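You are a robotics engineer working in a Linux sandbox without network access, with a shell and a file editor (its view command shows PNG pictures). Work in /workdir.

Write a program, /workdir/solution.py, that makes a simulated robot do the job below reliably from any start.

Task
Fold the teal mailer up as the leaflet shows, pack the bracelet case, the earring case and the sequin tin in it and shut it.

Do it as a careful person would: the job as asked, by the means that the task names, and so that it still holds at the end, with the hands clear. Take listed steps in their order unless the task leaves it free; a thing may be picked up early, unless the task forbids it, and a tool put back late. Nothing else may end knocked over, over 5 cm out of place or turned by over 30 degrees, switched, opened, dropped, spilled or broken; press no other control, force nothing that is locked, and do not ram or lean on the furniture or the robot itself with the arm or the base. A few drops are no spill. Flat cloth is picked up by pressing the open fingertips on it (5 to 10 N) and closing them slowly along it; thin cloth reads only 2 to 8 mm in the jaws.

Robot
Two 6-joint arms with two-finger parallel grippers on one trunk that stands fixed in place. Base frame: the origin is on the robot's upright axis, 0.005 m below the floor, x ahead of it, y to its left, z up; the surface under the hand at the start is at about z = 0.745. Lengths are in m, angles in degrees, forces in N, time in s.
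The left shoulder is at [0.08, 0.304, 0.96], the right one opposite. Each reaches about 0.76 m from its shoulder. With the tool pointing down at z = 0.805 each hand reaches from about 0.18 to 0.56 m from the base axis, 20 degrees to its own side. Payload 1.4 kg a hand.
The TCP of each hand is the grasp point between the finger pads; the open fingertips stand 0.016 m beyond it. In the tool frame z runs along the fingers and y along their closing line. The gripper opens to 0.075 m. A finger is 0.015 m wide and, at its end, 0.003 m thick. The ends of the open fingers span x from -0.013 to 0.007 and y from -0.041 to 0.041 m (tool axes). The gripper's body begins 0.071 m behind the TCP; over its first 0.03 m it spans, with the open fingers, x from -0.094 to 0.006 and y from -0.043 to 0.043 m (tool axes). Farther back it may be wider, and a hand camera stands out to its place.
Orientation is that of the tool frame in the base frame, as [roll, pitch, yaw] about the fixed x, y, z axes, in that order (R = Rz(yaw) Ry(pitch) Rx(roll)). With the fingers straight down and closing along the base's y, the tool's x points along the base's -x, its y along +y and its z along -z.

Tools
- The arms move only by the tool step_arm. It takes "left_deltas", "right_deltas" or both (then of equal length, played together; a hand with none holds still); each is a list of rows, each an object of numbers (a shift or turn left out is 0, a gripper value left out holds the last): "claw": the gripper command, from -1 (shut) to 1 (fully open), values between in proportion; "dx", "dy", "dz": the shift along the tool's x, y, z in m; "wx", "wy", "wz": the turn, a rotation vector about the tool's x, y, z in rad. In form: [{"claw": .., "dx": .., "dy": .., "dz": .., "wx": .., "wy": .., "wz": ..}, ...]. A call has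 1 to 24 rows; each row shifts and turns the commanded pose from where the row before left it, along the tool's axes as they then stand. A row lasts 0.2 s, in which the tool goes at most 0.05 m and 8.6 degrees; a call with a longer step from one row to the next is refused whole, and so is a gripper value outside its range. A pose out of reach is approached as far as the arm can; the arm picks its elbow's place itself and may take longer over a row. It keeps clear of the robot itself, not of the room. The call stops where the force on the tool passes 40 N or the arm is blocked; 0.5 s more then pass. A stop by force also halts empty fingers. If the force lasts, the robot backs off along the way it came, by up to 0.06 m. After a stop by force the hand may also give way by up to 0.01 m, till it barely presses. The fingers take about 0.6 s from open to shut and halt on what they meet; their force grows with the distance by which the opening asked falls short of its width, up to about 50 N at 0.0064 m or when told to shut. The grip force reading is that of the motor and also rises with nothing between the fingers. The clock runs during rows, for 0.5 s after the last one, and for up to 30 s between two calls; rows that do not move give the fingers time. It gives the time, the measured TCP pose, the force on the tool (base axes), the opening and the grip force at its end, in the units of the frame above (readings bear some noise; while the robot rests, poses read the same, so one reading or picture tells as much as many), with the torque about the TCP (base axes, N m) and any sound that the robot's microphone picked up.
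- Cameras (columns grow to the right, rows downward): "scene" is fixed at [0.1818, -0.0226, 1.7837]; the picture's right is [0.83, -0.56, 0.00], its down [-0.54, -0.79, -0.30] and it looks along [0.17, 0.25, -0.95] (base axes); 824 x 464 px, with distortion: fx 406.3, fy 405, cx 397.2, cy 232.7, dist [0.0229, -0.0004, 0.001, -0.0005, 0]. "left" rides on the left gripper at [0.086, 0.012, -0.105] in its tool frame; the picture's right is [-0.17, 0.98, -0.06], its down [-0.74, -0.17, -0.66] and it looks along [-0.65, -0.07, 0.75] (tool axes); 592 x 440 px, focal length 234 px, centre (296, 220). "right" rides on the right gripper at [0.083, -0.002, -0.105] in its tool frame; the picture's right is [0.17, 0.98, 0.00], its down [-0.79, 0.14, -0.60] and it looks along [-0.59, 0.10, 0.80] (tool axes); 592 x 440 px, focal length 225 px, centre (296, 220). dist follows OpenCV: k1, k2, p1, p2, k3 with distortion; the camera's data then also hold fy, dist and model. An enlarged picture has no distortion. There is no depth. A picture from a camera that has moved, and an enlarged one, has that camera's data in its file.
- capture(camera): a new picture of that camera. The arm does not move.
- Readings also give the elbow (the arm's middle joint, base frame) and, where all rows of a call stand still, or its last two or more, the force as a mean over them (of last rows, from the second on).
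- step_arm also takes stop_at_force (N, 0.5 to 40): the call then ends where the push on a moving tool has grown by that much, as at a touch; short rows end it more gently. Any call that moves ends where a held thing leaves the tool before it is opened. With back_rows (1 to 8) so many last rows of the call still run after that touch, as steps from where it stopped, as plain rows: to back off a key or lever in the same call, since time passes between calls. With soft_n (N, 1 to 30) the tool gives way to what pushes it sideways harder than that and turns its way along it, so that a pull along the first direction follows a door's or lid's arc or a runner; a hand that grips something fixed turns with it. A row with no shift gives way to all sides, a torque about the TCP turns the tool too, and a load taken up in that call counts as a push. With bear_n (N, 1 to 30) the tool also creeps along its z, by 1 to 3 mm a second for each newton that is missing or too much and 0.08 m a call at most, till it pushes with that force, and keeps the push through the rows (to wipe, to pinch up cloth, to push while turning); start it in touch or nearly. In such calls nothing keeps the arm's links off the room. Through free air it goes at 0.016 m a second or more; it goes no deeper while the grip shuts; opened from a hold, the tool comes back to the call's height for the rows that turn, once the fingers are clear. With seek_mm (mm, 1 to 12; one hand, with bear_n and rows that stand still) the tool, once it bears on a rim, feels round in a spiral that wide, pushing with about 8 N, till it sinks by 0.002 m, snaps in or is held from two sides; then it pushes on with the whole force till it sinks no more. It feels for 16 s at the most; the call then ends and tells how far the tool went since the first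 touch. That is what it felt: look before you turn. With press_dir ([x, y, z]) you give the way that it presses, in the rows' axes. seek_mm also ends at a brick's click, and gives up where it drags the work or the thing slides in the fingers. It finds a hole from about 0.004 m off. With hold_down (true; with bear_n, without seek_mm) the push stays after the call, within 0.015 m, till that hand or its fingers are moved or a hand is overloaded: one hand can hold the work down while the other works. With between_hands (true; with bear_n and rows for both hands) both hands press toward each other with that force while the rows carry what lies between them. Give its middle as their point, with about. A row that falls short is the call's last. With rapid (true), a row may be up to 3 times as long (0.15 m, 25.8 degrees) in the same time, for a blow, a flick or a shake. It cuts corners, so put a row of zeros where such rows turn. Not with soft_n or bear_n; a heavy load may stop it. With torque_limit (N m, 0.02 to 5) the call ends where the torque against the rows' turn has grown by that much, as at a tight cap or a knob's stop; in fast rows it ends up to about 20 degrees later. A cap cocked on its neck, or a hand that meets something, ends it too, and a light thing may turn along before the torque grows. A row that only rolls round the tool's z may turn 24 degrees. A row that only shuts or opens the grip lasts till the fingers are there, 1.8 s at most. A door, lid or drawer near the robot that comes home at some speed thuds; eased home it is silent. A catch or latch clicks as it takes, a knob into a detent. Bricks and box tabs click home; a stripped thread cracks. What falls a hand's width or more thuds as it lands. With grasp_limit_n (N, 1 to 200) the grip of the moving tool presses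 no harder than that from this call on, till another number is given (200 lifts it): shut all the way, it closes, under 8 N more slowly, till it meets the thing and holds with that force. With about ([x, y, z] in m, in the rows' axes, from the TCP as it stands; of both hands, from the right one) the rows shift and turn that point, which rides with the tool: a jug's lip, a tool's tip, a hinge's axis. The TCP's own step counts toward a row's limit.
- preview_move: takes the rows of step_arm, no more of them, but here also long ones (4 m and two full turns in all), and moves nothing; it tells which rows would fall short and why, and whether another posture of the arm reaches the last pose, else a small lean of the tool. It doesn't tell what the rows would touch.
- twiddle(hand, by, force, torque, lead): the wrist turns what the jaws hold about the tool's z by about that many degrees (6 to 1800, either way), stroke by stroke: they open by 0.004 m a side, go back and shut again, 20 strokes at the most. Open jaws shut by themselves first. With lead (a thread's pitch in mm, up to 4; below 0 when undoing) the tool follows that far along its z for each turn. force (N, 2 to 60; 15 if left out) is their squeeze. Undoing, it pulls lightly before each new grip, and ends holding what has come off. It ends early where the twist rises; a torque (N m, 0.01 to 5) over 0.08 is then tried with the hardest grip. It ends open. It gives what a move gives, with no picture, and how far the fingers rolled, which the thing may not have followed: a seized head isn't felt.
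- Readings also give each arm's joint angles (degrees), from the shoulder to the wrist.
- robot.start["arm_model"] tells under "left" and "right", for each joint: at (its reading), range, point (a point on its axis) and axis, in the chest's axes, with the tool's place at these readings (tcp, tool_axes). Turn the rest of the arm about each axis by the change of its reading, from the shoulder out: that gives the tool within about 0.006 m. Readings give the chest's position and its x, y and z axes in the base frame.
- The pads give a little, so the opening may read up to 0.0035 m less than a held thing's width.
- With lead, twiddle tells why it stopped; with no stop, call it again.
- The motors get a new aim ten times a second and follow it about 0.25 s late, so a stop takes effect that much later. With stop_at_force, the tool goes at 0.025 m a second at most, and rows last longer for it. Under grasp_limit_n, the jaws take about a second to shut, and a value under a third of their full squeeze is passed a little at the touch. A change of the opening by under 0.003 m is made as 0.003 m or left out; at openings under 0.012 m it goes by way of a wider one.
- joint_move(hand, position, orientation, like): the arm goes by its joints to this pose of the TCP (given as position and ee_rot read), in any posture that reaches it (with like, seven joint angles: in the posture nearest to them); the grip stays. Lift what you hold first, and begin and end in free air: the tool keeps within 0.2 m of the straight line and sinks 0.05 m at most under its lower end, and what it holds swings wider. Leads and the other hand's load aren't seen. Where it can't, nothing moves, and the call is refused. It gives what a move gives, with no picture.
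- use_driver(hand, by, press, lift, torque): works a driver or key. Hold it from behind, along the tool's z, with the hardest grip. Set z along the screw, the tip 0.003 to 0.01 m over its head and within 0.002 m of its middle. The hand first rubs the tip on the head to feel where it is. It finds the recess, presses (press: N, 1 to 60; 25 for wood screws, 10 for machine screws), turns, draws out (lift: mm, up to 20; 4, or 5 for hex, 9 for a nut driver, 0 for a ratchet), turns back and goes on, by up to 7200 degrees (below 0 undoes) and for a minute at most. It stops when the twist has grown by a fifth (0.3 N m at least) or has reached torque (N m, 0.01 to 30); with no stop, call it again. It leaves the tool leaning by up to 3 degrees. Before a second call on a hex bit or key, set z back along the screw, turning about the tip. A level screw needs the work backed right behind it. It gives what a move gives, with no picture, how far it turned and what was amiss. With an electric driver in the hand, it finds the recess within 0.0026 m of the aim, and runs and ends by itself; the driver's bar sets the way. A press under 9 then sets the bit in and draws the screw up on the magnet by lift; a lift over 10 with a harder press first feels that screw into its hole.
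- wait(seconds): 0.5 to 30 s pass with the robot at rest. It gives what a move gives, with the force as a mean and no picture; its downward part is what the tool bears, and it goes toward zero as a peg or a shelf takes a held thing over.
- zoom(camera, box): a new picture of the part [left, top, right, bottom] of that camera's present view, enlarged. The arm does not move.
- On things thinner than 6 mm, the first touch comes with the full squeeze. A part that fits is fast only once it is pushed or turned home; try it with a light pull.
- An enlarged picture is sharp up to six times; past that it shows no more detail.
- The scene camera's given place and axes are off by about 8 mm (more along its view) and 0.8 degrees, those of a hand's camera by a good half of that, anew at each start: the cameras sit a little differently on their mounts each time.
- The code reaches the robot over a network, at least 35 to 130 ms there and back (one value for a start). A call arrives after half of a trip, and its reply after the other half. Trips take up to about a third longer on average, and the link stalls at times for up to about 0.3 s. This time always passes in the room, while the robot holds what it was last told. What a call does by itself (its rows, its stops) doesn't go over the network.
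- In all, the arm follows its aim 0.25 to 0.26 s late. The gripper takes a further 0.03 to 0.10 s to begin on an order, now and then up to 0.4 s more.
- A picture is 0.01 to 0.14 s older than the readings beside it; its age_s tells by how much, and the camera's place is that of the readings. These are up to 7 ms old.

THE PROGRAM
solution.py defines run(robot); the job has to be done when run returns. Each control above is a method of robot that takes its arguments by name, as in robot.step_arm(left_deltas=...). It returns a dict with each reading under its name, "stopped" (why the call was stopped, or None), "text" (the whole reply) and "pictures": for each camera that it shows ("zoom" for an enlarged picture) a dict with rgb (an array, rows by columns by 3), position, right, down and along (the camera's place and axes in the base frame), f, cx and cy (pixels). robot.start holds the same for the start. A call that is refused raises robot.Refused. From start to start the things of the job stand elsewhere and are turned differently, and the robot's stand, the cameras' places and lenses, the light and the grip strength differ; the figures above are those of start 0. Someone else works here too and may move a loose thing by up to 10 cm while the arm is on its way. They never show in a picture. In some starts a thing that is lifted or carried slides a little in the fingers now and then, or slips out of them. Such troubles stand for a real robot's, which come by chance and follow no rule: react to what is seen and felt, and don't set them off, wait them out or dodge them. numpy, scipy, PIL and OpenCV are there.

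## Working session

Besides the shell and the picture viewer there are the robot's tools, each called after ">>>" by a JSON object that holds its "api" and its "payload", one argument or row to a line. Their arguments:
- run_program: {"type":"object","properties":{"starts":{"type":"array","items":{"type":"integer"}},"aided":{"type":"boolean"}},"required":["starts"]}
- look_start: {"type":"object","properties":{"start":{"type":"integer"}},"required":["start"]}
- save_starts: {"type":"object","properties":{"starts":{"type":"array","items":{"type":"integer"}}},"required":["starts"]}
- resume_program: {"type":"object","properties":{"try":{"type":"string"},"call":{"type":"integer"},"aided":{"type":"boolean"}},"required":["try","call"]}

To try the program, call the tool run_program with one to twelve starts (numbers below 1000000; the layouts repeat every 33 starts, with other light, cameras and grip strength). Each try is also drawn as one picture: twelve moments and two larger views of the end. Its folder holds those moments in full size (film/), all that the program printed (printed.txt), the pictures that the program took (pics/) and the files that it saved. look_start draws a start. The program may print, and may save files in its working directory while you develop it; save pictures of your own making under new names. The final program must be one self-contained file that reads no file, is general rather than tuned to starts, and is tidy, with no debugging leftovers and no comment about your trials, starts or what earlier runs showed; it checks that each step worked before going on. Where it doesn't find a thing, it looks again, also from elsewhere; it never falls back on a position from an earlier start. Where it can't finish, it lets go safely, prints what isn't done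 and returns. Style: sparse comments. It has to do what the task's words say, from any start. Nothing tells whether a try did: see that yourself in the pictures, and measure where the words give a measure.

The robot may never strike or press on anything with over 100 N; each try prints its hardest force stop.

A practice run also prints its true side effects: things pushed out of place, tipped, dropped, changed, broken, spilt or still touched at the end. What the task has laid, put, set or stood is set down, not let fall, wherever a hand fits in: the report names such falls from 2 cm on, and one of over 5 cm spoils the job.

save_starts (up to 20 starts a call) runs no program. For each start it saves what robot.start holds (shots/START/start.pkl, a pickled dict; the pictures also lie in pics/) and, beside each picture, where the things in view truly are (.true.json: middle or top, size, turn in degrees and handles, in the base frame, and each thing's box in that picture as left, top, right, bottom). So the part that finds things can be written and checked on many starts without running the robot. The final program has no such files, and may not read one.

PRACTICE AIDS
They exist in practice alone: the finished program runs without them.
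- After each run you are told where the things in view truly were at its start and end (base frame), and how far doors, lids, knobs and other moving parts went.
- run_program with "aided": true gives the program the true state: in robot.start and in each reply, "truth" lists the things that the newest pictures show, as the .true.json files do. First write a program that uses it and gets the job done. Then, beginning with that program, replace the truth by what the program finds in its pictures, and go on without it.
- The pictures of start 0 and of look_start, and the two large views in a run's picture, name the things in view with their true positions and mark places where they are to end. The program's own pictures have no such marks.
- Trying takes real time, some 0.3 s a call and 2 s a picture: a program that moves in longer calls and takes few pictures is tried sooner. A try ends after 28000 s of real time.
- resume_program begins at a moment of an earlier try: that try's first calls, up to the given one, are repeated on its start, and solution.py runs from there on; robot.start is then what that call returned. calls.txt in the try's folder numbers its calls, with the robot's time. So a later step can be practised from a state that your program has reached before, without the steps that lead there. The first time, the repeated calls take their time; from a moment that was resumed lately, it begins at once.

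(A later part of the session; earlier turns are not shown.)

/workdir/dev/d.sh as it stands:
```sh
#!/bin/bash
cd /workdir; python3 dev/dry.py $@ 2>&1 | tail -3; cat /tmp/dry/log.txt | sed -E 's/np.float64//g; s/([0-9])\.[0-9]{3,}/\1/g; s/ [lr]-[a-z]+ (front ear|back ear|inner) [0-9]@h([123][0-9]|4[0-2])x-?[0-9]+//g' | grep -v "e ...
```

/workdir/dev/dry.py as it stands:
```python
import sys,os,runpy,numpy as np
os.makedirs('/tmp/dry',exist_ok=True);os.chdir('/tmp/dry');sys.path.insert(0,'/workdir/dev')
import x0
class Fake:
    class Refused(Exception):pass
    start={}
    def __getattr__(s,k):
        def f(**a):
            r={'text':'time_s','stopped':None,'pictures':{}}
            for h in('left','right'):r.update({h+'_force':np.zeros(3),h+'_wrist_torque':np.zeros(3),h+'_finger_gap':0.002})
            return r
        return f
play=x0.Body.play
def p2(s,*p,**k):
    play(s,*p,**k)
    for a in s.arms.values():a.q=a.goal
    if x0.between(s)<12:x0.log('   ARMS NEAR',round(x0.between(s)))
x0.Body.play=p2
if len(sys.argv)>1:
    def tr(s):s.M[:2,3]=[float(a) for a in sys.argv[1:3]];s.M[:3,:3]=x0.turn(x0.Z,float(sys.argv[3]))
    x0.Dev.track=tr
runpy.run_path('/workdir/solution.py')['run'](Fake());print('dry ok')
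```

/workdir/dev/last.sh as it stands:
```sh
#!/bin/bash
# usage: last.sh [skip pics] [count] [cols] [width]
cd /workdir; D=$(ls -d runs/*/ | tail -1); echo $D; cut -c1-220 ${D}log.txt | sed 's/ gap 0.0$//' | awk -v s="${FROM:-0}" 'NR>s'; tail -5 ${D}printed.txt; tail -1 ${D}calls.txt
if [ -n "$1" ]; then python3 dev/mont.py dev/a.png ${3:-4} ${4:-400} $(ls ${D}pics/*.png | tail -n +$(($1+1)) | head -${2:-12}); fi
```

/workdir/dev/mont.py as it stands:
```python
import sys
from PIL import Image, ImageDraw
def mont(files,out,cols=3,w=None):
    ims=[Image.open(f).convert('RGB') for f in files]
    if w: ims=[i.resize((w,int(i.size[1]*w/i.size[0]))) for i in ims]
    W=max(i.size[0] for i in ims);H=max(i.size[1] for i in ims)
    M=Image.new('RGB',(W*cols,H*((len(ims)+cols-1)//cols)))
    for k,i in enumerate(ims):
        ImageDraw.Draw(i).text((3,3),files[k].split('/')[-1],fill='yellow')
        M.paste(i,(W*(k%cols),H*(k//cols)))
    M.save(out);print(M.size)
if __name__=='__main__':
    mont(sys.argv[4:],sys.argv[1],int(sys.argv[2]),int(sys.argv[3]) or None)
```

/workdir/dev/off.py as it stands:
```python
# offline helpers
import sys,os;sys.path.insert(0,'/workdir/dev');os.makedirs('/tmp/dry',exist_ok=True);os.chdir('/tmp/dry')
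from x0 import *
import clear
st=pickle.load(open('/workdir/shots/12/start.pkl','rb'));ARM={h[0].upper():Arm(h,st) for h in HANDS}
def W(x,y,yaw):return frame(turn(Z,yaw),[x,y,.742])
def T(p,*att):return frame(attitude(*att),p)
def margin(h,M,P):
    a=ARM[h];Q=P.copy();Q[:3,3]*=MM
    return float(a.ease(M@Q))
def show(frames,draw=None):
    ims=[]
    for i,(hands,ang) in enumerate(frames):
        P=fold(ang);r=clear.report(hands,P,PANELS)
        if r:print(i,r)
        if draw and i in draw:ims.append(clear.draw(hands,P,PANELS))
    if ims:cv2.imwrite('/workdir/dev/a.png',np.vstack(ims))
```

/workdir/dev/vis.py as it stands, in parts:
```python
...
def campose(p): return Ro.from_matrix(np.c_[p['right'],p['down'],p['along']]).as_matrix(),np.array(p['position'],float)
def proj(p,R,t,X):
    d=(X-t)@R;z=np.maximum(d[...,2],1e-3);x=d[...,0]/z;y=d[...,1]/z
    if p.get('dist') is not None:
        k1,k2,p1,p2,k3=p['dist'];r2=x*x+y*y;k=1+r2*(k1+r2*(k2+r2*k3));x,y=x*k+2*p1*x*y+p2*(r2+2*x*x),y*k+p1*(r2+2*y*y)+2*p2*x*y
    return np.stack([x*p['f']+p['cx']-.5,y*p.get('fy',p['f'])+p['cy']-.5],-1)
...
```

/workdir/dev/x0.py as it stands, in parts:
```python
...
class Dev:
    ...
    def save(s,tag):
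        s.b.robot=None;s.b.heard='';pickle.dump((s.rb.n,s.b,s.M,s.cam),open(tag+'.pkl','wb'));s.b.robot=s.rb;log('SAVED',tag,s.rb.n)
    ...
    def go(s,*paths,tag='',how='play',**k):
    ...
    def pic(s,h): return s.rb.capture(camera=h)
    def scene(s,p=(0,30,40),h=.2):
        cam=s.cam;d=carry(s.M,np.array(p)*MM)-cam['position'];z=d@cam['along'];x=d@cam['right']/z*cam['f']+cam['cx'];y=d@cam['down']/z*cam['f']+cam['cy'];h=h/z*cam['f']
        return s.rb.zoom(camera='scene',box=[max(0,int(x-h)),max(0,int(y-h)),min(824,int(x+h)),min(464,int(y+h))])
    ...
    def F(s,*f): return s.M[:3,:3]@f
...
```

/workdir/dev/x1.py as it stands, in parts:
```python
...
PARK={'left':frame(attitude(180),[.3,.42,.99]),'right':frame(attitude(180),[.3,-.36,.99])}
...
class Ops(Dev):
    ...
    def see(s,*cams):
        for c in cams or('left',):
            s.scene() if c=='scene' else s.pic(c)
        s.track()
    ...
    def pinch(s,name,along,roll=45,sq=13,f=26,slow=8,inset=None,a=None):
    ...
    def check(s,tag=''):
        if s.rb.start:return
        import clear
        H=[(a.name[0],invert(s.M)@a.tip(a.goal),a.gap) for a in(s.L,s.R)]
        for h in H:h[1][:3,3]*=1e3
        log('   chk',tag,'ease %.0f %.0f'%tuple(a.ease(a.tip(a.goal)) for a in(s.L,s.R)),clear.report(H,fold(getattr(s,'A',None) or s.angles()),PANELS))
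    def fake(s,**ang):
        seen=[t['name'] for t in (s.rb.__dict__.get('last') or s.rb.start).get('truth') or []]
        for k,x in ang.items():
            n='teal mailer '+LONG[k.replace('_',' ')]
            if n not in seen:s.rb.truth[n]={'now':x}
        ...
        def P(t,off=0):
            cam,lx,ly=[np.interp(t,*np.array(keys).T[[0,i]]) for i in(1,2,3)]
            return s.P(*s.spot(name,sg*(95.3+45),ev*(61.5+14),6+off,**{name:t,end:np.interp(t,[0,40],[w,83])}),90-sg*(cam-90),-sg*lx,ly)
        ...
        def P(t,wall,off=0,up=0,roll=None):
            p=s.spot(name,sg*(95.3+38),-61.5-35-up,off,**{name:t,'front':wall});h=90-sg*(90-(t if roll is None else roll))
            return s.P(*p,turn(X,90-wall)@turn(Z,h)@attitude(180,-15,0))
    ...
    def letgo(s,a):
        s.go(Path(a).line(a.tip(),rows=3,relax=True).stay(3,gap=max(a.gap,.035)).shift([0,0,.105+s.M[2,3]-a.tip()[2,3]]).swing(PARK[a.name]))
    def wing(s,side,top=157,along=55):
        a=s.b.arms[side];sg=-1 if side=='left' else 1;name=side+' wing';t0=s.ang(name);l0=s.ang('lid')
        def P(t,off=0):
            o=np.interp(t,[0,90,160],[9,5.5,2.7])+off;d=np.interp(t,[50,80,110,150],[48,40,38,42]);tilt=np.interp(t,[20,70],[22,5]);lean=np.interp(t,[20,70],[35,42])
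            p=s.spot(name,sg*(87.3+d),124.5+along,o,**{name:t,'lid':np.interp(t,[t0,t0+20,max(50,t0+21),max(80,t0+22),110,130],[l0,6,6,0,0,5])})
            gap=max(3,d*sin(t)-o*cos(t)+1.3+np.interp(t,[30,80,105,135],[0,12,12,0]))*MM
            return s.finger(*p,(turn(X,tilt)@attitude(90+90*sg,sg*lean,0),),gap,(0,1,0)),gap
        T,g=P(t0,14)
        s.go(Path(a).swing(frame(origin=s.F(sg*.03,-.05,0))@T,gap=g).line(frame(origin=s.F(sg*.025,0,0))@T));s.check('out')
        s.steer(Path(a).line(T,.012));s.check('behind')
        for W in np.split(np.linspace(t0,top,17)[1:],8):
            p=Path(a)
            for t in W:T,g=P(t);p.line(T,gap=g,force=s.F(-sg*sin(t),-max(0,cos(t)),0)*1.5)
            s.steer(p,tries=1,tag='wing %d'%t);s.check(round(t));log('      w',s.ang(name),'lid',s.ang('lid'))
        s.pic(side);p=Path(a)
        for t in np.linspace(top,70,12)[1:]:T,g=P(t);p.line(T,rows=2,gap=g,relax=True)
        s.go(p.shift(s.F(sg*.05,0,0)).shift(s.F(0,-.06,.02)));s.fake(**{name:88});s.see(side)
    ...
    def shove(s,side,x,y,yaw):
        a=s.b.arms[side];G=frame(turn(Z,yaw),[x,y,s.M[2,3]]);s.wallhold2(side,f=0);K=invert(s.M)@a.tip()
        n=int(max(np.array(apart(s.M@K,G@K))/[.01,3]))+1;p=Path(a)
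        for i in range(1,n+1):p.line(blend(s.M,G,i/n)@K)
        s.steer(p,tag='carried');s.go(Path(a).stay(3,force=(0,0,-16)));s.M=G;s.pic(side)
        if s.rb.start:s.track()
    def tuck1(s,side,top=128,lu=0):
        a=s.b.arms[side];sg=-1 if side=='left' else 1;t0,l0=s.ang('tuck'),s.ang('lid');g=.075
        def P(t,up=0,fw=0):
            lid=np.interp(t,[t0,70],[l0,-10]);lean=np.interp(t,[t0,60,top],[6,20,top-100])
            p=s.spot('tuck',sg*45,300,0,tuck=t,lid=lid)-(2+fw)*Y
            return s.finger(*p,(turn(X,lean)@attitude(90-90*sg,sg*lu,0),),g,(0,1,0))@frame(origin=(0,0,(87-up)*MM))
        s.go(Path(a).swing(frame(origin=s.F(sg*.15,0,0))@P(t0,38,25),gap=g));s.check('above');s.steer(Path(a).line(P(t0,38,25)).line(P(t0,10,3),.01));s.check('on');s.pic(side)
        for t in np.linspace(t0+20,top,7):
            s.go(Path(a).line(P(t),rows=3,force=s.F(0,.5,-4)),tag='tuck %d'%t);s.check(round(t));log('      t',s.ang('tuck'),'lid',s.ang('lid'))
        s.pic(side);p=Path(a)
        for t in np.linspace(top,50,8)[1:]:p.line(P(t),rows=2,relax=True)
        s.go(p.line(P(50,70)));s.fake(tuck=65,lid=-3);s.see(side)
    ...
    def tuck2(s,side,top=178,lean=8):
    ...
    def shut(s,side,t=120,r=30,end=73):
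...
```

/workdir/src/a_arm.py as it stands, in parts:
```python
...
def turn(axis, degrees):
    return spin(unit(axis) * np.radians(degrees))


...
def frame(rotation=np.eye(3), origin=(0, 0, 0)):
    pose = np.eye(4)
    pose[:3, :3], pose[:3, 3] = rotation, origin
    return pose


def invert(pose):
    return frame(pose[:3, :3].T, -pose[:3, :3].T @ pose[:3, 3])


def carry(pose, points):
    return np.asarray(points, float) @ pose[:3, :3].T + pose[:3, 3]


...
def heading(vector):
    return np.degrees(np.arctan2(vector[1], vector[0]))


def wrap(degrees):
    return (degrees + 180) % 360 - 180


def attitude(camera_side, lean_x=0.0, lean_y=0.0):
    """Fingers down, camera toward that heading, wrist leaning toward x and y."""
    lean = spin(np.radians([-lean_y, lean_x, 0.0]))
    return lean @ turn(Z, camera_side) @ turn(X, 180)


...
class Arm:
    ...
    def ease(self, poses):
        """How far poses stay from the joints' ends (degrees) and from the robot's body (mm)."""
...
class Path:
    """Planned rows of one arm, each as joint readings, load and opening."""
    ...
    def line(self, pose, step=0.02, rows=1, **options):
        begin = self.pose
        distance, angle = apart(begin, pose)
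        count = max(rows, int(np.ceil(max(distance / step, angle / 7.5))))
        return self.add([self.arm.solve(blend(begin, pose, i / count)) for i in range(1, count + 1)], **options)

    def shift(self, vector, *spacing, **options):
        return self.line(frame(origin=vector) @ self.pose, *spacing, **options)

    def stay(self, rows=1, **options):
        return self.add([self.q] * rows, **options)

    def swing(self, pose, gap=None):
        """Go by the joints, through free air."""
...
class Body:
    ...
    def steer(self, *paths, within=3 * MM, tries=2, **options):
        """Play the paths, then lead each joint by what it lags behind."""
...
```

```bash
cd /workdir
cat > /tmp/w.py <<'EOF'
exec(open('/workdir/dev/off.py').read())
import json,glob
LAY={}
for n in range(33):
    d={}
    for f in glob.glob(f'/workdir/shots/{n}/pics/*.true.json')+glob.glob(f'/workdir/shots/{n}/*.true.json'):
        j=json.load(open(f));j=j if isinstance(j,list) else j.get('things',j)
        for t in j:d[t['name']]=t
    LAY[n]=d
    def f(k):
        if k not in d:return '-'*14
        c=np.array(d[k]['centre']);r=c[:2]-[.06,-.3];return '%.2f %4.0f %4.0f'%(np.hypot(*r),heading(r),wrap(2*(d[k]['yaw']-heading(r)))/2)
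    g=lambda k:'%.2f,%5.2f,%4.0f'%(*d[k]['centre'][:2],d[k]['yaw']) if k in d else '-'*15
    print('%2d'%n,g('teal mailer'),'|',g('order board'),'|',f('bracelet case'),'|',f('earring case'),'|',f('sequin tin')[:9])
pickle.dump(LAY,open('/workdir/dev/lay.pkl','wb'))
EOF
python3 /tmp/w.py
```

```text
 0 0.31, 0.25, -47 | 0.38,-0.03, -93 | 0.48   34   -2 | 0.40   47   50 | 0.36   54
 1 0.36, 0.12, -90 | 0.37,-0.10,  96 | 0.29   38  -16 | 0.38   29   28 | 0.45   26
 2 0.47, 0.11,-176 | 0.38,-0.29,-145 | 0.37   -8   77 | 0.32    8    7 | 0.29   26
 3 0.44, 0.23,-104 | 0.48,-0.15, -96 | 0.53   14  -39 | 0.43   23   15 | 0.34   29
 4 0.43, 0.39, -49 | --------------- | 0.60   27  -87 | 0.56   35   41 | 0.54   45
 5 0.44, 0.12,-114 | 0.38,-0.24, -98 | 0.41    5  -14 | 0.30   10  -43 | 0.24   19
 6 0.41, 0.09,-100 | 0.38,-0.15,  69 | 0.31   36  -15 | 0.38   25  -51 | 0.45   15
 7 0.39, 0.21, -75 | 0.49,-0.13,-105 | 0.54   17  -49 | 0.44   21  -88 | 0.36   29
 8 0.34, 0.38, -92 | 0.37,-0.10, -84 | 0.44   28  -65 | 0.35   36  -63 | 0.29   43
 9 0.41,-0.02, -92 | 0.42,-0.31,-124 | 0.42   -7  -64 | 0.34   -3   -1 | 0.26    7
10 0.42, 0.22, -80 | --------------- | 0.45   10  -59 | 0.44   23   81 | 0.41   32
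11 0.36, 0.21, -69 | 0.34,-0.12,-131 | 0.36   18  -37 | 0.32   34    4 | 0.32   50
12 0.40, 0.10, -98 | 0.42,-0.21, -89 | 0.45   12   84 | 0.35   18  -64 | 0.27   18
13 0.47, 0.21, -88 | 0.58,-0.16, 113 | 0.46   14   87 | 0.57   14  -60 | 0.66   18
14 0.33, 0.36,-117 | 0.39,-0.11, -10 | 0.43   39  -59 | 0.38   30   73 | 0.33   19
15 0.42, 0.09, -77 | 0.43,-0.23, -96 | 0.46    7   30 | 0.34   14  -42 | 0.26   18
16 0.47,-0.01, -64 | 0.50,-0.34,  58 | 0.37    1   21 | 0.48   -4   57 | 0.53  -13
17 0.41,-0.06, -80 | --------------- | 0.45  -12  -68 | 0.35   -6   58 | 0.30    4
18 0.36, 0.25, -87 | --------------- | 0.39   26  -46 | 0.48   19    8 | 0.57   20
19 0.33, 0.14,-123 | 0.42,-0.15, -89 | 0.48   19  -15 | 0.37   22  -55 | 0.31   31
20 0.46, 0.24,-101 | 0.43,-0.07, 100 | 0.36   37   65 | 0.44   31   50 | 0.54   26
21 0.42, 0.10, -71 | 0.52,-0.14,  99 | 0.41   22  -40 | 0.51   20   43 | 0.59   19
22 0.43, 0.25,-101 | 0.48,-0.08, -92 | 0.55   26  -20 | 0.46   32  -48 | 0.37   35
23 0.47, 0.12, -75 | 0.46,-0.28,-100 | 0.48    1  -45 | 0.36    6  -83 | 0.27    5
24 0.46, 0.16, -68 | 0.48,-0.16,  58 | 0.40   29  -64 | 0.46   14   28 | 0.50    8
25 0.41, 0.28,-125 | 0.48,-0.03, -96 | 0.56   28  -67 | 0.49   35   24 | 0.41   41
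26 0.33, 0.15, -90 | 0.42,-0.23,  73 | 0.33   21  -44 | 0.41   10   70 | 0.48    8
27 0.38, 0.02, -96 | 0.37,-0.32,-126 | 0.37  -10    9 | 0.30   -2   23 | 0.22   12
28 0.32, 0.21, -80 | --------------- | 0.49   19  -65 | 0.40   21    7 | 0.32   28
29 0.36, 0.16, -54 | 0.44,-0.12, -91 | 0.50   20    0 | 0.41   28  -65 | 0.32   32
30 0.30, 0.36, -70 | 0.48,-0.02, 107 | 0.42   39  -24 | 0.53   34   43 | 0.59   31
31 0.40, 0.08,-108 | 0.38,-0.25,-123 | 0.40    2  -31 | 0.31   11   54 | 0.24   21
32 0.43,-0.03, -84 | 0.44,-0.33,  94 | 0.31   -7   29 | 0.41   -3  -43 | 0.49   -4
```

```bash
cd /workdir && cat >> dev/x1.py <<'EOF'
    def pack(s,name):
        a=s.R;t=s.rb.truth[name];c=np.array(t['centre'])
        width,fold_,cam,u,v,lean={'bracelet case':(40,180,0,-27,5,20),'earring case':(50,90,0,53,0,10),'sequin tin':(44,15,270,-24,-17,18)}[name]
        G=attitude(0,lean,0);opts=[frame(turn(Z,t['yaw']+k)@G,c-.004*Z) for k in range(0,360,fold_)]
        T=max(opts,key=lambda T:min(a.ease(T),a.ease(frame(origin=.1*Z)@T)));up=lambda T,z:frame(origin=z*Z)@T
        s.go(Path(a).swing(up(T,.09),gap=(width+20)*MM));s.pic('right');s.steer(Path(a).line(up(T,.025),.012),within=.0015,tries=3)
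        s.go(Path(a).line(T,.005),tag='around');s.go(Path(a).stay(5,gap=0),tag='grip',grasp_limit_n=12)
        D=s.P(u,v,6,turn(Z,cam)@G)
        s.go(Path(a).line(up(T,.085),.012).swing(up(D,.09)),tag='over');s.pic('right');s.steer(Path(a).line(up(D,.022),.01),within=.0015,tries=3);s.check()
        s.go(Path(a).line(D,.004).stay(2),tag='down');s.check();s.go(Path(a).stay(3,gap=(width+7)*MM),grasp_limit_n=200);s.check()
        if name[0]=='b':
            s.go(Path(a).line(s.P(u,36,10,turn(X,27)@G),rows=8),tag='pushed');s.check()
        s.go(Path(a).shift([0,0,.09],.012));s.pic('right');log(name,carry(invert(s.M),s.rb.truth[name]['centre'])*1e3)
EOF
sed -i "s/def tuck1(s,side,top=128/def tuck1(s,side,top=115/; s/lean=np.interp(t,\[t0,60,top\],\[6,20,top-100\])/lean=np.interp(t,[t0,60,top],[6,20,22])/; s/top=157,along=55/top=178,along=55/" dev/x1.py
cat > solution.py <<'EOF'
import sys;sys.path.insert(0,'/workdir/dev')
from x1 import *
def run(robot):
    s=d=Ops(robot,'073_start12/right.pkl');L,R,F=d.L,d.R,d.F
    d.fake(front=89,tuck=19,left_inner=103,left_top=77,left_outer=90,right_inner=103,right_outer=90,right_top=77,back=89,lid=-9,left_back_ear=90,right_back_ear=90,left_front_ear=90,right_front_ear=90)
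    for n,c,y in(('bracelet case',[.498,-.207,.758],96),('earring case',[.388,-.193,.758],134),('sequin tin',[.317,-.218,.758],0)):
        s.rb.truth[n]={'centre':c,'yaw':y};s.pack(n)
    s.go(Path(R).swing(PARK['right']));s.see('scene');s.save('packed')
    s.tuck1('left');s.tuck2('left');s.go(Path(L).shift(F(-.11,0,0)).shift(F(0,-.1,-.03)));s.save('tuck')
    s.shove('left',.40,.07,-70);s.wing('right');s.save('rwing')
    s.letgo(L);s.shove('right',.41,.12,-90);s.wing('left');s.letgo(R);s.see('scene');s.save('wings')
    s.go(Path(L).shift(F(-.04,0,0)).swing(s.P(-210,-20,170,270,-10,-10)).swing(s.P(-150,20,210,180,0,-10)))
    s.shut('left');s.scene((0,30,90),.2)
EOF
dev/d.sh | grep -v '   [tw] '
```

```text
  File "a_arm", line 256, in swing
  File "a_arm", line 179, in solve
x0.OutOfReach: the right hand cannot reach [0.437, 0.168, 0.837]
```

```bash
cd /workdir && python3 - <<'EOF'
s=open('solution.py').read()
s=s.replace("    for n,c,y in((","    s.go(Path(R).shift(s.F(.13,-.02,.02)));s.shove('left',.39,.05,-78);s.letgo(L);s.see('right')\n    for n,c,y in((")
s=s.replace("s.shove('left',.40,.07,-70)","s.shove('left',.40,.05,-74)")
open('solution.py','w').write(s)
EOF
dev/d.sh | grep -v '   [tw] '
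```

```text
dry ok
   chk  ease 5 40 
   chk  ease 5 44 
   chk  ease 5 44 r-back 6@h66x8 r-lid 6@h66x8
   chk  ease 5 62 r-lid 7@h55x8 r-left front ear 6@h61x-91 r-left outer 5@h62x-95 r-left top 1@h61x-91 r-left inner 1@h61x-91 r-right outer 1@h112x93 r-right top 1@h112x93 r-right inner 2@h112x85
bracelet case [273.8  52.2  17. ]
   chk  ease 5 38 
   chk  ease 5 41 
   chk  ease 5 41 r-front 7@h62x8 r-back 7@h62x8 r-lid 7@h62x8
earring case [237.3 -52.5  17. ]
   chk  ease 5 47 
   chk  ease 5 51 
   chk  ease 5 51 
sequin tin [ 247.  -127.1   17. ]
SAVED packed 522
   chk above ease 20 4 
   chk on ease 7 4 l-tuck 2@h70x-92
   chk 39 ease 22 4 l-tuck 0@h70x-92
   chk 52 ease 29 4 l-tuck 0@h80x-92
   chk 64 ease 35 4 l-tuck 1@h80x4
   chk 77 ease 38 4 l-tuck 0@h70x-92
   chk 90 ease 41 4 l-tuck 0@h80x-92
   chk 102 ease 44 4 l-lid 4@h70x-92 l-tuck 0@h70x4
   chk 115 ease 47 4 l-lid 1@h70x4 l-tuck 0@h80x-92
   chk over ease 4 4 
   chk 84 ease 13 4 
   chk 103 ease 18 4 
   chk 122 ease 22 4 
   chk 140 ease 24 4 l-lid 2@h32x-32 l-tuck 2@h32x-32
   chk 159 ease 25 4 l-lid 2@h40x-40 l-tuck 2@h40x8
   chk 178 ease 25 4 l-lid 2@h44x-47 l-tuck 2@h44x-47
SAVED tuck 547
   chk over wall ease 49 4 
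   chk on wall ease 47 4 
   chk out ease 49 30 l-front 1@h27x7
   chk 44 ease 49 27 l-front 1@h27x7
   chk 67 ease 49 25 l-front 1@h27x7
   chk 89 ease 49 23 l-front 1@h27x7
   chk 111 ease 49 20 l-front 1@h27x7
   chk 134 ease 49 17 l-front 1@h27x7 r-lid 2@h48x8 r-right wing 2@h48x8
   chk 156 ease 49 15 l-front 1@h27x7 r-lid 1@h66x8 r-tuck 5@h62x8 r-right wing 1@h66x8
   chk 178 ease 49 15 l-front 1@h27x7 r-lid 1@h69x8 r-tuck 2@h66x8 r-right wing 1@h69x8
SAVED rwing 567
   chk over wall ease 5 40 
   chk on wall ease 5 49 
   chk out ease 45 48 r-front 1@h27x7
   chk 44 ease 43 48 r-front 1@h27x7
   chk 67 ease 36 48 r-front 1@h27x7
   chk 89 ease 36 48 r-front 1@h27x7
   chk 111 ease 34 48 r-front 1@h27x7
   chk 134 ease 32 48 l-lid 2@h48x8 l-left wing 2@h48x8 r-front 1@h27x7
   chk 156 ease 29 48 l-lid 1@h66x8 l-tuck 5@h62x8 l-left wing 1@h66x8 r-front 1@h27x7
   chk 178 ease 28 48 l-lid 1@h69x8 l-tuck 2@h66x8 l-left wing 1@h69x8 r-front 1@h27x7
SAVED wings 592
   chk 20 ease 27 4 
   chk 31 ease 31 4 
   chk 42 ease 35 4 
   chk 52 ease 50 4 
   chk 62 ease 45 4 
   chk 73 ease 34 4 
SAVED in 603
   chk  ease 37 4 
   chk  ease 41 4 
```

```bash
cd /workdir && python3 - <<'EOF'
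s=open('dev/x1.py').read()
s=s.replace("""s.go(Path(a).line(s.P(u,36,10,turn(X,27)@G),rows=8),tag='pushed');s.check()""","""s.go(Path(a).shift([0,0,.028],.01).line(s.P(u,-29,34,G),rows=4,gap=.003));s.steer(Path(a).line(s.P(u,-29,11,G),.006),tries=1);s.check()
            s.steer(Path(a).line(s.P(u,9,11,G),.006),tag='pushed');s.check();s.go(Path(a).line(s.P(u,0,11,G)))""")
s=s.replace("(40,180,0,-27,5,20)","(40,180,0,-27,4,20)")
open('dev/x1.py','w').write(s)
EOF
dev/d.sh | grep -v '   [tw] ' | head -8
```

```text
dry ok
   chk  ease 5 41 
   chk  ease 5 44 
   chk  ease 5 44 r-back 7@h66x8 r-lid 7@h66x8
   chk  ease 5 50 r-front 6@h55x-3
   chk  ease 5 42 
bracelet case [273.8  52.2  17. ]
   chk  ease 5 38 
```

>>> {"api": "resume_program", "payload": {
  "try": "073_start12",
  "call": 474,
  "aided": true
}}

```text
start 12: the program crashed; ended at 844 s after 77 calls; force stops 1, the hardest at 41 N; side effects: bracelet case broken; mailer flap is still touched; bracelet case was dropped, not set down; bracelet case was let fall 6 cm into its place; earring case was let fall 5 cm into its place; picture: runs/079_start12/film.png
truly, at the start (base frame, m): teal mailer middle [0.4, 0.095, 0.742], turned -98.0 degrees; bracelet case middle [0.498, -0.207, 0.758], turned 96.0 degrees; teal mailer inside top [0.404, 0.094, 0.744], turned -98.0 degrees; earring case middle [0.388, -0.193, 0.758], turned 134.0 degrees; sequin tin middle [0.317, -0.218, 0.758], turned -92.0 degrees; teal mailer front wall middle [0.308, 0.107, 0.742], turned to 0.0 degrees (shut 90.0, open 0.0); teal mailer left front ear middle [0.326, 0.228, 0.742], turned to -0.0 degrees (shut 90.0, open 0.0); teal mailer right front ear middle [0.293, -0.014, 0.742], turned to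 -0.0 degrees (shut 90.0, open 0.0); teal mailer left outer wall middle [0.418, 0.223, 0.742], turned to 0.0 degrees (shut 90.0, open 0.0); teal mailer right outer wall middle [0.383, -0.034, 0.742], turned to 0.0 degrees (shut 90.0, open 0.0); teal mailer back wall middle [0.492, 0.082, 0.742], turned to -0.0 degrees (shut 90.0, open 0.0); teal mailer left wall top middle [0.422, 0.258, 0.742], turned to 0.0 degrees (shut 90.0, open 0.0); teal mailer right wall top middle [0.378, -0.069, 0.742], turned to 0.0 degrees (shut 90.0, open 0.0); teal mailer right inner wall middle [0.373, -0.103, 0.742], turned to 0.0 degrees (shut 90.0, open 0.0); order board middle [0.418, -0.208, 0.745], turned -89.0 degrees; teal mailer left inner wall middle [0.427, 0.292, 0.742], turned to 0.0 degrees (shut 90.0, open 0.0)
truly, at the end (base frame, m): teal mailer middle [0.41, 0.085, 0.742], turned -85.0 degrees; bracelet case middle [0.375, 0.066, 0.752], turned 101.0 degrees; teal mailer inside top [0.414, 0.085, 0.744], turned -85.0 degrees; earring case middle [0.391, 0.004, 0.769], turned -171.0 degrees; sequin tin middle [0.379, 0.07, 0.769], turned -173.0 degrees; teal mailer lid middle [0.483, 0.091, 0.864], turned to -9.7 degrees (shut 90.0, open 0.0); teal mailer left lid wing middle [0.473, 0.201, 0.865], turned to 0.2 degrees (shut 90.0, open 0.0); teal mailer tuck flap middle [0.467, 0.09, 0.913], turned to 121.0 degrees (shut 90.0, open 0.0); teal mailer back wall middle [0.472, 0.09, 0.774], turned to 89.3 degrees (shut 90.0, open 0.0); teal mailer left wall top middle [0.402, 0.179, 0.806], turned to 76.3 degrees (shut 90.0, open 0.0); teal mailer left inner wall middle [0.402, 0.176, 0.776], turned to 102.9 degrees (shut 90.0, open 0.0); teal mailer left outer wall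 middle [0.401, 0.183, 0.774], turned to 89.7 degrees (shut 90.0, open 0.0); teal mailer right lid wing middle [0.492, -0.019, 0.865], turned to 0.2 degrees (shut 90.0, open 0.0); teal mailer right back ear middle [0.452, -0.007, 0.773], turned to 89.5 degrees (shut 90.0, open 0.0); teal mailer right wall top middle [0.418, -0.01, 0.805], turned to 93.0 degrees (shut 90.0, open 0.0); teal mailer front wall middle [0.348, 0.079, 0.773], turned to 89.4 degrees (shut 90.0, open 0.0)
truly, parts that move: teal mailer front wall turns from 90 (shut) to 0 (open) degrees: 0 at the start, 0 to 89.4 on the way, 89.4 at the end; teal mailer left front ear turns from 90 (shut) to 0 (open) degrees: -0 at the start, -0 to 89.6 on the way, 89.6 at the end; teal mailer right front ear turns from 90 (shut) to 0 (open) degrees: -0 at the start, -0 to 89.6 on the way, 89.5 at the end; teal mailer left outer wall turns from 90 (shut) to 0 (open) degrees: 0 at the start, 0 to 89.7 on the way, 89.7 at the end; teal mailer right outer wall turns from 90 (shut) to 0 (open) degrees: 0 at the start, 0 to 90.4 on the way, 89.6 at the end; teal mailer back wall turns from 90 (shut) to 0 (open) degrees: -0 at the start, -0 to 89.3 on the way, 89.3 at the end; teal mailer left wall top turns from 90 (shut) to 0 (open) degrees: 0 at the start, 0 to 76.3 on the way, 76.3 at the end; teal mailer right wall top turns from 90 (shut) to 0 (open) degrees: 0 at the start, 0 to 94 on the way, 93 at the end
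Traceback (most recent call last):
  File "solution.py", line 10, in run
    s.tuck1('left');s.tuck2('left');s.go(Path(L).shift(F(-.11,0,0)).shift(F(0,-.1,-.03)));s.save('tuck')
    ~~~~~~~^^^^^^^^
  File "/workdir/dev/x1.py", line 306, in tuck1
    s.go(p.line(P(50,70)));s.fake(tuck=65,lid=-3);s.see(side)
         ~~~~~~^^^^^^^^^^
  File "a_arm", line 246, in line
  File "a_arm", line 179, in solve
x0.OutOfReach: the left hand cannot reach [0.494, 0.137, 0.952]
```

```bash
cd /workdir && dev/last.sh | sed -E 's/ (Lbe|Lfe|Rbe|Rfe|Lo|Ro|Li|Ri|Lt|Rt|B|F)=[0-9]+//g'; python3 dev/mont.py dev/a.png 4 400 $(ls $(ls -d runs/*/|tail -1)pics/*.png|tail -n +3| head -8)
```

```text
runs/079_start12/
#479 hold l at-52,-62,38 err1,1,0 F0,0,3 g 2.4 60.8
#481 carried l at66,-104,38 err2,4,2 F1,1,0 g 2.4 59.9
  #483 395,49,743 y-78
  #485 395,49,742 y-78 L=-9 T=19
  #487 395,49,742 y-78 L=-9 T=19
#489 around r at272,48,13 err0,-0,1 F-1,1,2 g 60.0 0.1
#490 grip r at272,48,13 err0,1,0 F-1,-1,1 g 38.8 13.0
#491 over r at-27,4,96 err-1,0,0 F5,-8,-1 g 38.8 13.3
  #492 396,73,742 y-68 L=-9 T=19
  #493 !! the right forearm leant on something, up to 4 N
  #494 !! the right forearm leant on something, up to 7 N
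  #495 !! the right forearm leant on something, up to 6 N
  #496 !! the right forearm leant on something, up to 4 N
#496 down r at-27,4,6 err0,-4,5 F-1,-1,6 g 38.8 13.1
  #498 !! heard: crack
#501 pushed r at-27,9,11 err1,-6,-2 F2,-4,5 g 25.0 59.6
  #504 418,89,742 y-84 L=-10
bracelet case [-21.6  -5.6  81. ]
  #506 418,89,742 y-84 L=-10 T=60
#510 around r at235,-57,13 err0,4,4 F-0,0,2 g 69.8 0.1
#511 grip r at235,-57,13 err1,3,2 F0,0,2 g 48.8 12.8
#512 over r at53,-0,96 err-1,-1,1 F1,-2,-0 g 48.8 12.6
  #513 418,89,742 y-84 L=-10 T=60
  #517 !! stopped in row 3 (right hand): the force on the tool passed its limit at 41 N (the readings are from after the stop); the commanded pose is now the measured one
TROUBLE stopped in row 3 (right hand): the force on the tool passed its limit at 41 N (the readings are from after the stop); the commanded pose is now the measured one
#519 down r at50,-5,66 err0,0,0 F1,-0,-1 g 49.0 14.3
  #522 415,85,742 y-85 L=-10 T=60
earring case [43.2 -8.2 28. ]
  #524 415,85,742 y-85
#528 around r at245,-132,13 err0,3,3 F-1,-0,2 g 64.0 0.1
#529 grip r at245,-132,13 err0,2,1 F1,0,1 g 43.0 14.7
#530 over r at-24,-17,96 err4,-1,-0 F4,-5,-2 g 43.0 14.7
  #531 415,85,742 y-85 L=-10 T=60
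#535 down r at-24,-17,6 err-4,7,18 F2,-1,7 g 42.8 14.5
  #538 408,85,742 y-85 L=-10 T=60
sequin tin [-24.1 -12.3  28. ]
  #540 409,84,742 y-85 L=-11 T=52
SAVED packed 540
  #543 409,84,742 y-85 L=-11 T=52
#544 tuck 71 l at-45,99,139 err3,-9,-14 F3,4,2 g 75.0 0.1
      t 93.9 lid -12.2
#545 tuck 79 l at-45,96,133 err3,-10,-12 F4,5,2 g 75.0 0.1
      t 98.5 lid -10.4
#546 tuck 86 l at-45,94,126 err3,-10,-11 F3,3,2 g 75.0 0.0
      t 102.4 lid -9.6
#547 tuck 93 l at-45,93,120 err3,-10,-12 F3,3,3 g 75.0 0.1
      t 110.1 lid -8.2
#548 tuck 100 l at-45,93,113 err2,-9,-10 F1,1,4 g 75.0 0.1
      t 113.8 lid -7.8
#549 tuck 107 l at-45,94,106 err2,-6,-6 F2,1,5 g 75.0 0.0
      t 118.8 lid -8.8
#550 tuck 115 l at-45,95,100 err1,-4,-0 F-1,-3,6 g 75.0 0.1
      t 121.0 lid -9.7
  #551 410,85,742 y-85 L=-10 T=121
    s.go(p.line(P(50,70)));s.fake(tuck=65,lid=-3);s.see(side)
         ~~~~~~^^^^^^^^^^
  File "a_arm", line 246, in line
  File "a_arm", line 179, in solve
x0.OutOfReach: the left hand cannot reach [0.494, 0.137, 0.952]
551 843.5 s capture
(1600, 594)
```

View /workdir/dev/a.png

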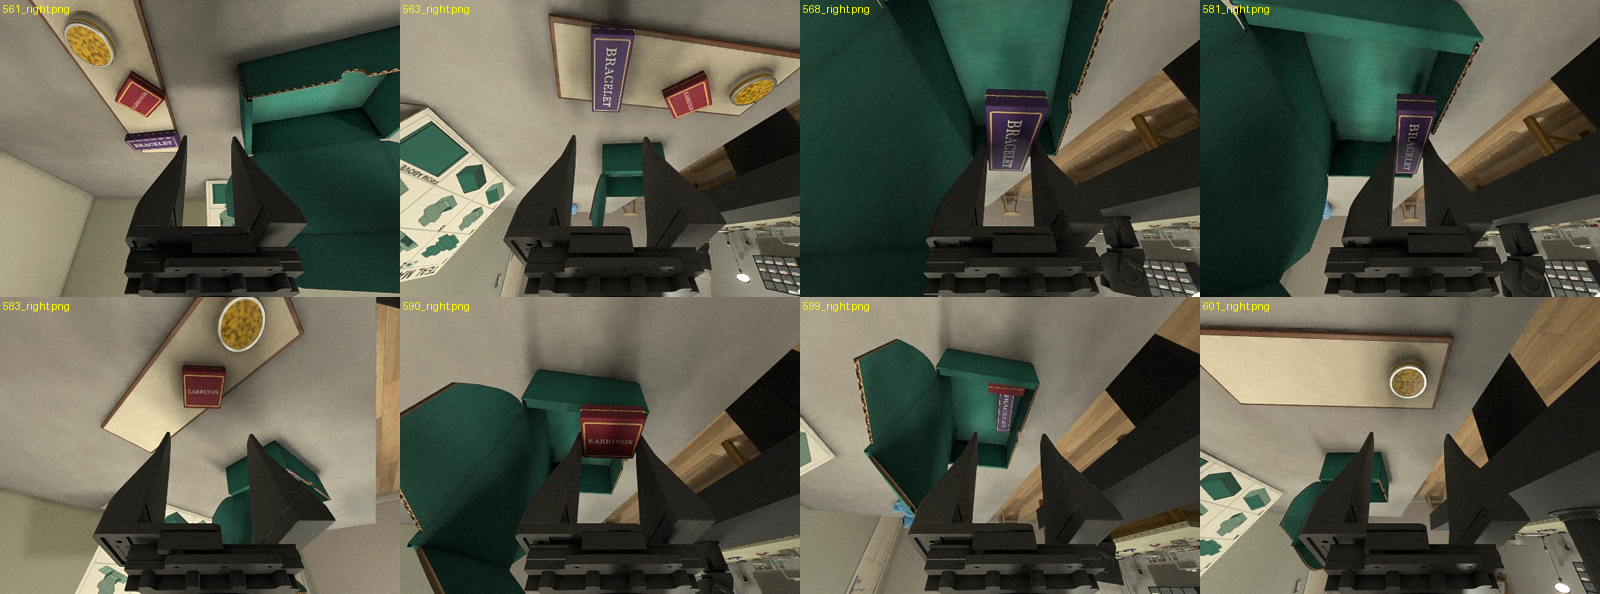

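```bash
cd /workdir
for n in 028 029 030 031 032 038 053 054 055 056 059 071; do echo "== $n"; tail -n +3 runs/${n}_*/solution.py | grep -v '^def run' | cut -c1-260 | head -14; done; head -12 runs/032_start12/log.txt; cat runs/053_start12/log.txt | cut -c1-120
```

```text
== 028
    d=Dev(robot,'010_start22/cal.pkl',AT);L,R,F=d.L,d.R,d.F
    d.pic('left');d.track()
    d.go(Path(L).shift(F(0,-.03,0)).shift([0,0,.09]),Path(R).shift([0,0,.03]))
    d.hold(R,80,25,(0,27,0),.06,24)
    def A(a,r=48):return d.P(-55,-61.5-r*np.cos(np.radians(a)),r*np.sin(np.radians(a)),180,-8,10)
    d.go(Path(L).swing(d.P(-55,-45,90,180,-8,10),gap=0).line(A(108)));now=108
    for low in(75,55,35,15,8):
        for a in np.linspace(now,low,int((now-low)/12)+1)[1:]:d.steer(Path(L).line(A(a),rows=2))
        d.steer(Path(L).stay(),tag='low');d.pic('right');d.track()
        d.go(Path(L).line(A((low+108)/2),relax=True).line(A(108)));d.pic('right')
AT=236
== 029
    d=Dev(robot,'010_start22/cal.pkl',AT);L,R,F=d.L,d.R,d.F
    d.pic('left');d.track()
    if robot.start:d.go(Path(L).shift(F(0,-.03,0)).shift([0,0,.09]),Path(R).shift([0,0,.03]))
    d.hold(R,80,25,(0,27,0),.06,24)
    def A(a,r=48):return d.P(-55,-61.5-r*np.cos(np.radians(a)),r*np.sin(np.radians(a)),200,4,-4)
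    d.go(Path(L).swing(d.P(-55,-45,90,200,4,-4),gap=0).line(A(108)));now=108
    for low in(75,55,35,15,8):
        for a in np.linspace(now,low,int((now-low)/12)+1)[1:]:d.steer(Path(L).line(A(a),rows=2))
        d.steer(Path(L).stay(),tag='low');d.pic('right');d.track()
        d.go(Path(L).line(A((low+108)/2),relax=True).line(A(108)));d.pic('right')
AT=236
== 030
    d=Ops(robot,'027_start12/cal.pkl');L,R,F=d.L,d.R,d.F
    for k in range(2):d.drag(.39,.16,5);d.see()
    d.save('drag')
    d.pinch('front',-40,180);d.save('front')
    d.pinch('tuck',-25,180,sq=9);d.scene();d.save('tuck')
== 031
    d=Ops(robot,'027_start12/cal.pkl');L,R,F=d.L,d.R,d.F
    for name,al,side in(('front',-35,180),('left inner',0,270),('right inner',0,270)):
        for k in range(3):
            d.pinch(name,al,roll=52)
            if d.ang(name)>24:break
    d.save('pinched')
== 032
    d=Ops(robot,'031_start12/pinched.pkl');L,R,F=d.L,d.R,d.F
    d.go(Path(R).swing(PARK['right']))
    for k in range(2):d.drag(.39,.16,5);d.see()
    d.save('drag')
    for k in range(3):
        d.pinch('tuck',-25,roll=38)
        if d.ang('tuck')>14:break
    d.scene();d.save('tuck')
== 038
    d=Ops(robot,'032_start12/tuck.pkl');L,R,F=d.L,d.R,d.F
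    if not robot.start:d.rb.truth={'teal mailer front wall':{'now':25},'teal mailer tuck flap':{'now':17}}
    d.go(Path(L).swing(frame(attitude(180),[.33,.15,.95])),Path(R).swing(PARK['right']));d.see('left','right')
    d.move(.38,.17,5);d.save('moved')
    d.back();d.save('back')
== 053
    s=d=Ops(robot,'038_start12/moved.pkl');L,R,F=d.L,d.R,d.F
    d.fake(front=34,tuck=17,left_inner=30,right_inner=11);d.rb.truth['teal mailer tuck flap']={'now':17}
    d.back();d.fake(lid=-5,front=28)
    d.go(Path(R).swing(PARK['right']))
    d.go(Path(L).swing(d.P(-60,170,280,180,-10,10)).swing(d.P(-60,-60,280,180,-10,0)));d.see('left');d.save('back')
    d.move(.41,.11,-90);d.save('moved')
    if not robot.start:d.M[0,3]+=.02
    d.front();d.save('front')
== 054
    s=d=Ops(robot,'053_start12/moved.pkl');L,R,F=d.L,d.R,d.F
    d.fake(front=35,tuck=17,left_inner=30,right_inner=11,back=84,lid=-8,left_back_ear=-34,right_back_ear=-34)
    d.front();d.save('front')
    d.go(Path(R).swing(d.P(150,-90,150,0,15,-10)).swing(d.P(200,0,150,270,25,0)));d.see('right')
    d.ear('right','back');d.ear('right','front');d.save('ears1')
== 055
    s=d=Ops(robot,'054_start12/front.pkl');L,R,F=d.L,d.R,d.F
    d.fake(front=86,tuck=17,left_inner=30,right_inner=11,back=84,lid=-8,left_back_ear=-34,right_back_ear=-34,left_front_ear=-12,right_front_ear=-12)
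    d.rb.truth['teal mailer right back ear']={'now':-34};d.rb.truth['teal mailer right front ear']={'now':-12}
    d.go(Path(R).swing(d.P(150,-90,150,0,15,-10)).swing(d.P(200,0,150,270,25,0)));d.see('right')
    d.ear('right','back');d.ear('right','front');d.unhold(L);d.go(Path(L).swing(d.P(-220,-30,150,270,-25,0)))
    d.holdat('right',135);d.save('ears1')
    d.ear('left','back');d.ear('left','front');d.save('ears2')
== 056
    s=d=Ops(robot,'054_start12/front.pkl');L,R,F=d.L,d.R,d.F
    d.fake(front=86,tuck=17,left_inner=30,right_inner=11,back=84,lid=-8,left_back_ear=-34,right_back_ear=-34,left_front_ear=-12,right_front_ear=-12)
    d.rb.truth['teal mailer right back ear']={'now':-34};d.rb.truth['teal mailer right front ear']={'now':-12}
    d.go(Path(R).swing(d.P(150,-90,150,0,15,-10)).swing(d.P(200,0,150,270,25,0)));d.see('right')
    d.ear('right','back');d.fear('right');d.unhold(L);d.go(Path(L).swing(d.P(-220,-30,150,270,-25,0)))
    d.holdat('right',135);d.save('ears1')
    d.ear('left','back');d.fear('left');d.save('ears2')
    d.unhold(R);d.go(Path(L).swing(d.P(-220,-30,150,270,-25,0)));d.clamp('right');d.save('clamp')
== 059
    s=d=Ops(robot,'056_start12/ears2.pkl');L,R,F=d.L,d.R,d.F
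    d.fake(front=85,tuck=17,left_inner=30,right_inner=11,back=78,lid=-8,left_back_ear=82,right_back_ear=85,left_front_ear=81,right_front_ear=81)
    d.unhold(R);d.go(Path(L).swing(d.P(-220,-30,150,270,-25,0)));d.square('right');d.see('left');d.save('square')
    d.holdat('right',45,.06,v=-2)
    d.side0('left');d.save('side0')
    d.side1('left');d.save('side1')
    d.side2('left');d.save('side2')
== 071
    s=d=Ops(robot,'070_start12/left.pkl');L,R,F=d.L,d.R,d.F
    d.fake(front=88,tuck=17,left_inner=103,left_top=77,left_outer=90,right_inner=11,back=88,lid=-8,left_back_ear=90,right_back_ear=81,left_front_ear=90,right_front_ear=78)
    s.track();s.wallhold('left');s.see('right')
    s.side0('right',r=54);s.save('side0')
    s.roof('right');s.save('roofed');s.side1('right');s.side2('right');s.save('right')
drag left -130 180 0.63
#98 drag l at-34,-147,2 err4,15,1 F-6,1,12 g 75.0 0.2
  #99 !! left hand out of reach, approached as far as the arm can: row 3 (row 3: the arm would meet the robot's body; short by 0.008 m and 2.0 degrees)
TROUBLE an arm fell short
  #102 344,65,742 y-57 F=25 Li=32 Lt=1
drag left -130 180 0.65
  #104 !! left hand out of reach, approached as far as the arm can: row 8 (row 8: the arm would meet the robot's body; short by 0.004 m and 2.0 degrees)
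TROUBLE an arm fell short
#106 drag l at-132,-18,4 err0,-0,0 F1,1,2 g 75.0 0.0
  #108 340,75,742 y-48 F=25 Li=32 Lt=1
SAVED drag 108
tuck left 180.0
#137 hold r at-30,-40,2 err2,3,1 F-2,-3,16 g 6.8 0.0
#142 hook l at-30,287,3 err2,11,0 F-1,6,1 g 2.0 0.1
  #143 381,199,742 y5 F=31 Li=32 Lt=1 T=17
#146 lift 7 31 l at-30,279,44 err5,1,-2 F3,9,-1 g 2.0 0.1
  #147 381,198,742 y5 F=31 L=6 Lt=1 T=41
#150 lift 19 52 l at-30,252,109 err-3,-5,0 F2,4,-2 g 2.2 0.1
  #151 381,198,744 y5 t2 B=15 F=31 L=13 Lt=1 T=28
#155 lift 46 103 l at-30,121,201 err0,-1,2 F2,4,1 g 2.2 0.1
  #156 381,198,742 y5 B=63 F=30 L=13 Lo=1 Lt=1 Ro=1 T=24
SAVED lifted 156
#163 low l at-30,81,78 err0,1,-3 F0,3,0 g 2.2 0.1
  #164 381,198,742 y5 B=78 F=30 L=10 Lo=1 Lt=1 T=19
#170 push 128 l at-30,33,41 err-2,3,-3 F2,4,0 g 2.2 0.1
  #171 !! the right forearm leant on something, up to 8 N
#171 push 137 l at-30,26,36 err-2,5,-2 F-2,6,7 g 2.2 0.0
  #172 !! the right forearm leant on something, up to 8 N
#172 press l at-30,23,32 err-2,2,-4 F-0,11,17 g 2.2 0.0
   tip angle 143 true 144
  #173 !! the right forearm leant on something, up to 6 N
#173 press l at-30,21,29 err-2,2,-4 F-0,11,17 g 2.2 0.0
   tip angle 147 true 148
  #174 !! the right forearm leant on something, up to 6 N
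#174 press l at-30,19,26 err-3,2,-5 F-0,11,19 g 2.2 0.0
   tip angle 152 true 152
#175 press l at-30,17,23 err-3,2,-6 F1,9,19 g 2.2 0.0
   tip angle 158 true 159
  #176 381,198,742 y5 B=159 F=30 L=-28 Lbe=-71 Lt=1 Rbe=-71 T=9
  #177 !! the right forearm leant on something, up to 8 N
  #178 !! the right forearm leant on something, up to 8 N
  #181 379,194,742 y5 B=89 F=29 L=-8 Lbe=-35 Lt=1 T=19
  #184 379,194,742 y5 B=89 F=29 L=-8 Lbe=-35 Li=32 Lt=1 T=19
SAVED back 184
move (12.6, 25, 180, -12, 62, 62)
#188 around l at25,-103,19 err-0,-0,-1 F1,-1,1 g 32.2 0.0
  #189 379,194,742 y5 B=89 F=29 L=-8 Lt=1 Rbe=-35 Ri=11
#190 grip l at25,-81,36 err1,5,2 F3,-4,1 g 2.8 30.1
  #191 378,200,742 y5 B=86 F=59 L=-8 Rbe=-35 Ri=11
#193 carried l at-59,-111,40 err4,-2,4 F-1,0,2 g 2.8 30.9
  #194 416,115,745 y-89 t3 B=86 F=55 L=-8 Rbe=-35 Ri=11
  #196 421,116,742 y-89 B=84 F=35 L=-8 Lt=1 Rbe=-34
SAVED moved 196
#200 hold l at-148,26,2 err-3,-4,-3 F0,0,23 g 49.6 0.1
#213 front 127 r at30,-33,41 err-3,-0,4 F8,-8,3 g 3.2 0.0
#214 front 137 r at30,-26,36 err-5,3,6 F6,-7,2 g 3.2 0.0
#215 press r at30,-23,32 err-7,14,-3 F1,-5,9 g 3.6 0.1
   tip angle 151 true 138
#216 press r at30,-17,23 err-8,11,2 F4,-8,14 g 3.6 1.5
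   tip angle 156 true 142
  #217 444,114,742 y-81 B=84 F=143 L=-8 Lbe=-34 Lfe=-12 Li=32 Lt=1 Rfe=-12
  #221 444,114,742 y-81 B=84 F=79 L=-8 Lbe=-34 Lfe=-2 Li=32 Lt=1 Rfe=-2
SAVED front 221
```

```bash
cd /workdir && ls shots/0 shots/0/pics; python3 - <<'EOF'
import pickle,numpy as np,cv2,sys
sys.path.insert(0,'dev');import vis
ims=[]
for n in (0,1,2,4,9,13,14,17,22,25,27,30):
    p=pickle.load(open(f'shots/{n}/start.pkl','rb'))['pictures']['scene'];R,t=vis.campose(p)
    y,x=np.meshgrid(np.arange(.75,-.65,-.0035),np.arange(1.0,0,-.0035));uv=vis.proj(p,R,t,np.stack([x,y,0*x+.745],-1)).astype('f4')
    im=cv2.remap(p['rgb'],uv[...,0],uv[...,1],1)[...,::-1].copy();cv2.putText(im,str(n),(5,20),0,.7,(0,255,255),2);ims.append(im)
cv2.imwrite('dev/a.png',np.vstack([np.hstack(ims[i:i+4]) for i in(0,4,8)]))
EOF
```

```text
shots/0:
pics
start.pkl

shots/0/pics:
000_left.json
000_left.png
000_left.true.json
000_right.json
000_right.png
000_right.true.json
000_scene.json
000_scene.png
000_scene.true.json
```

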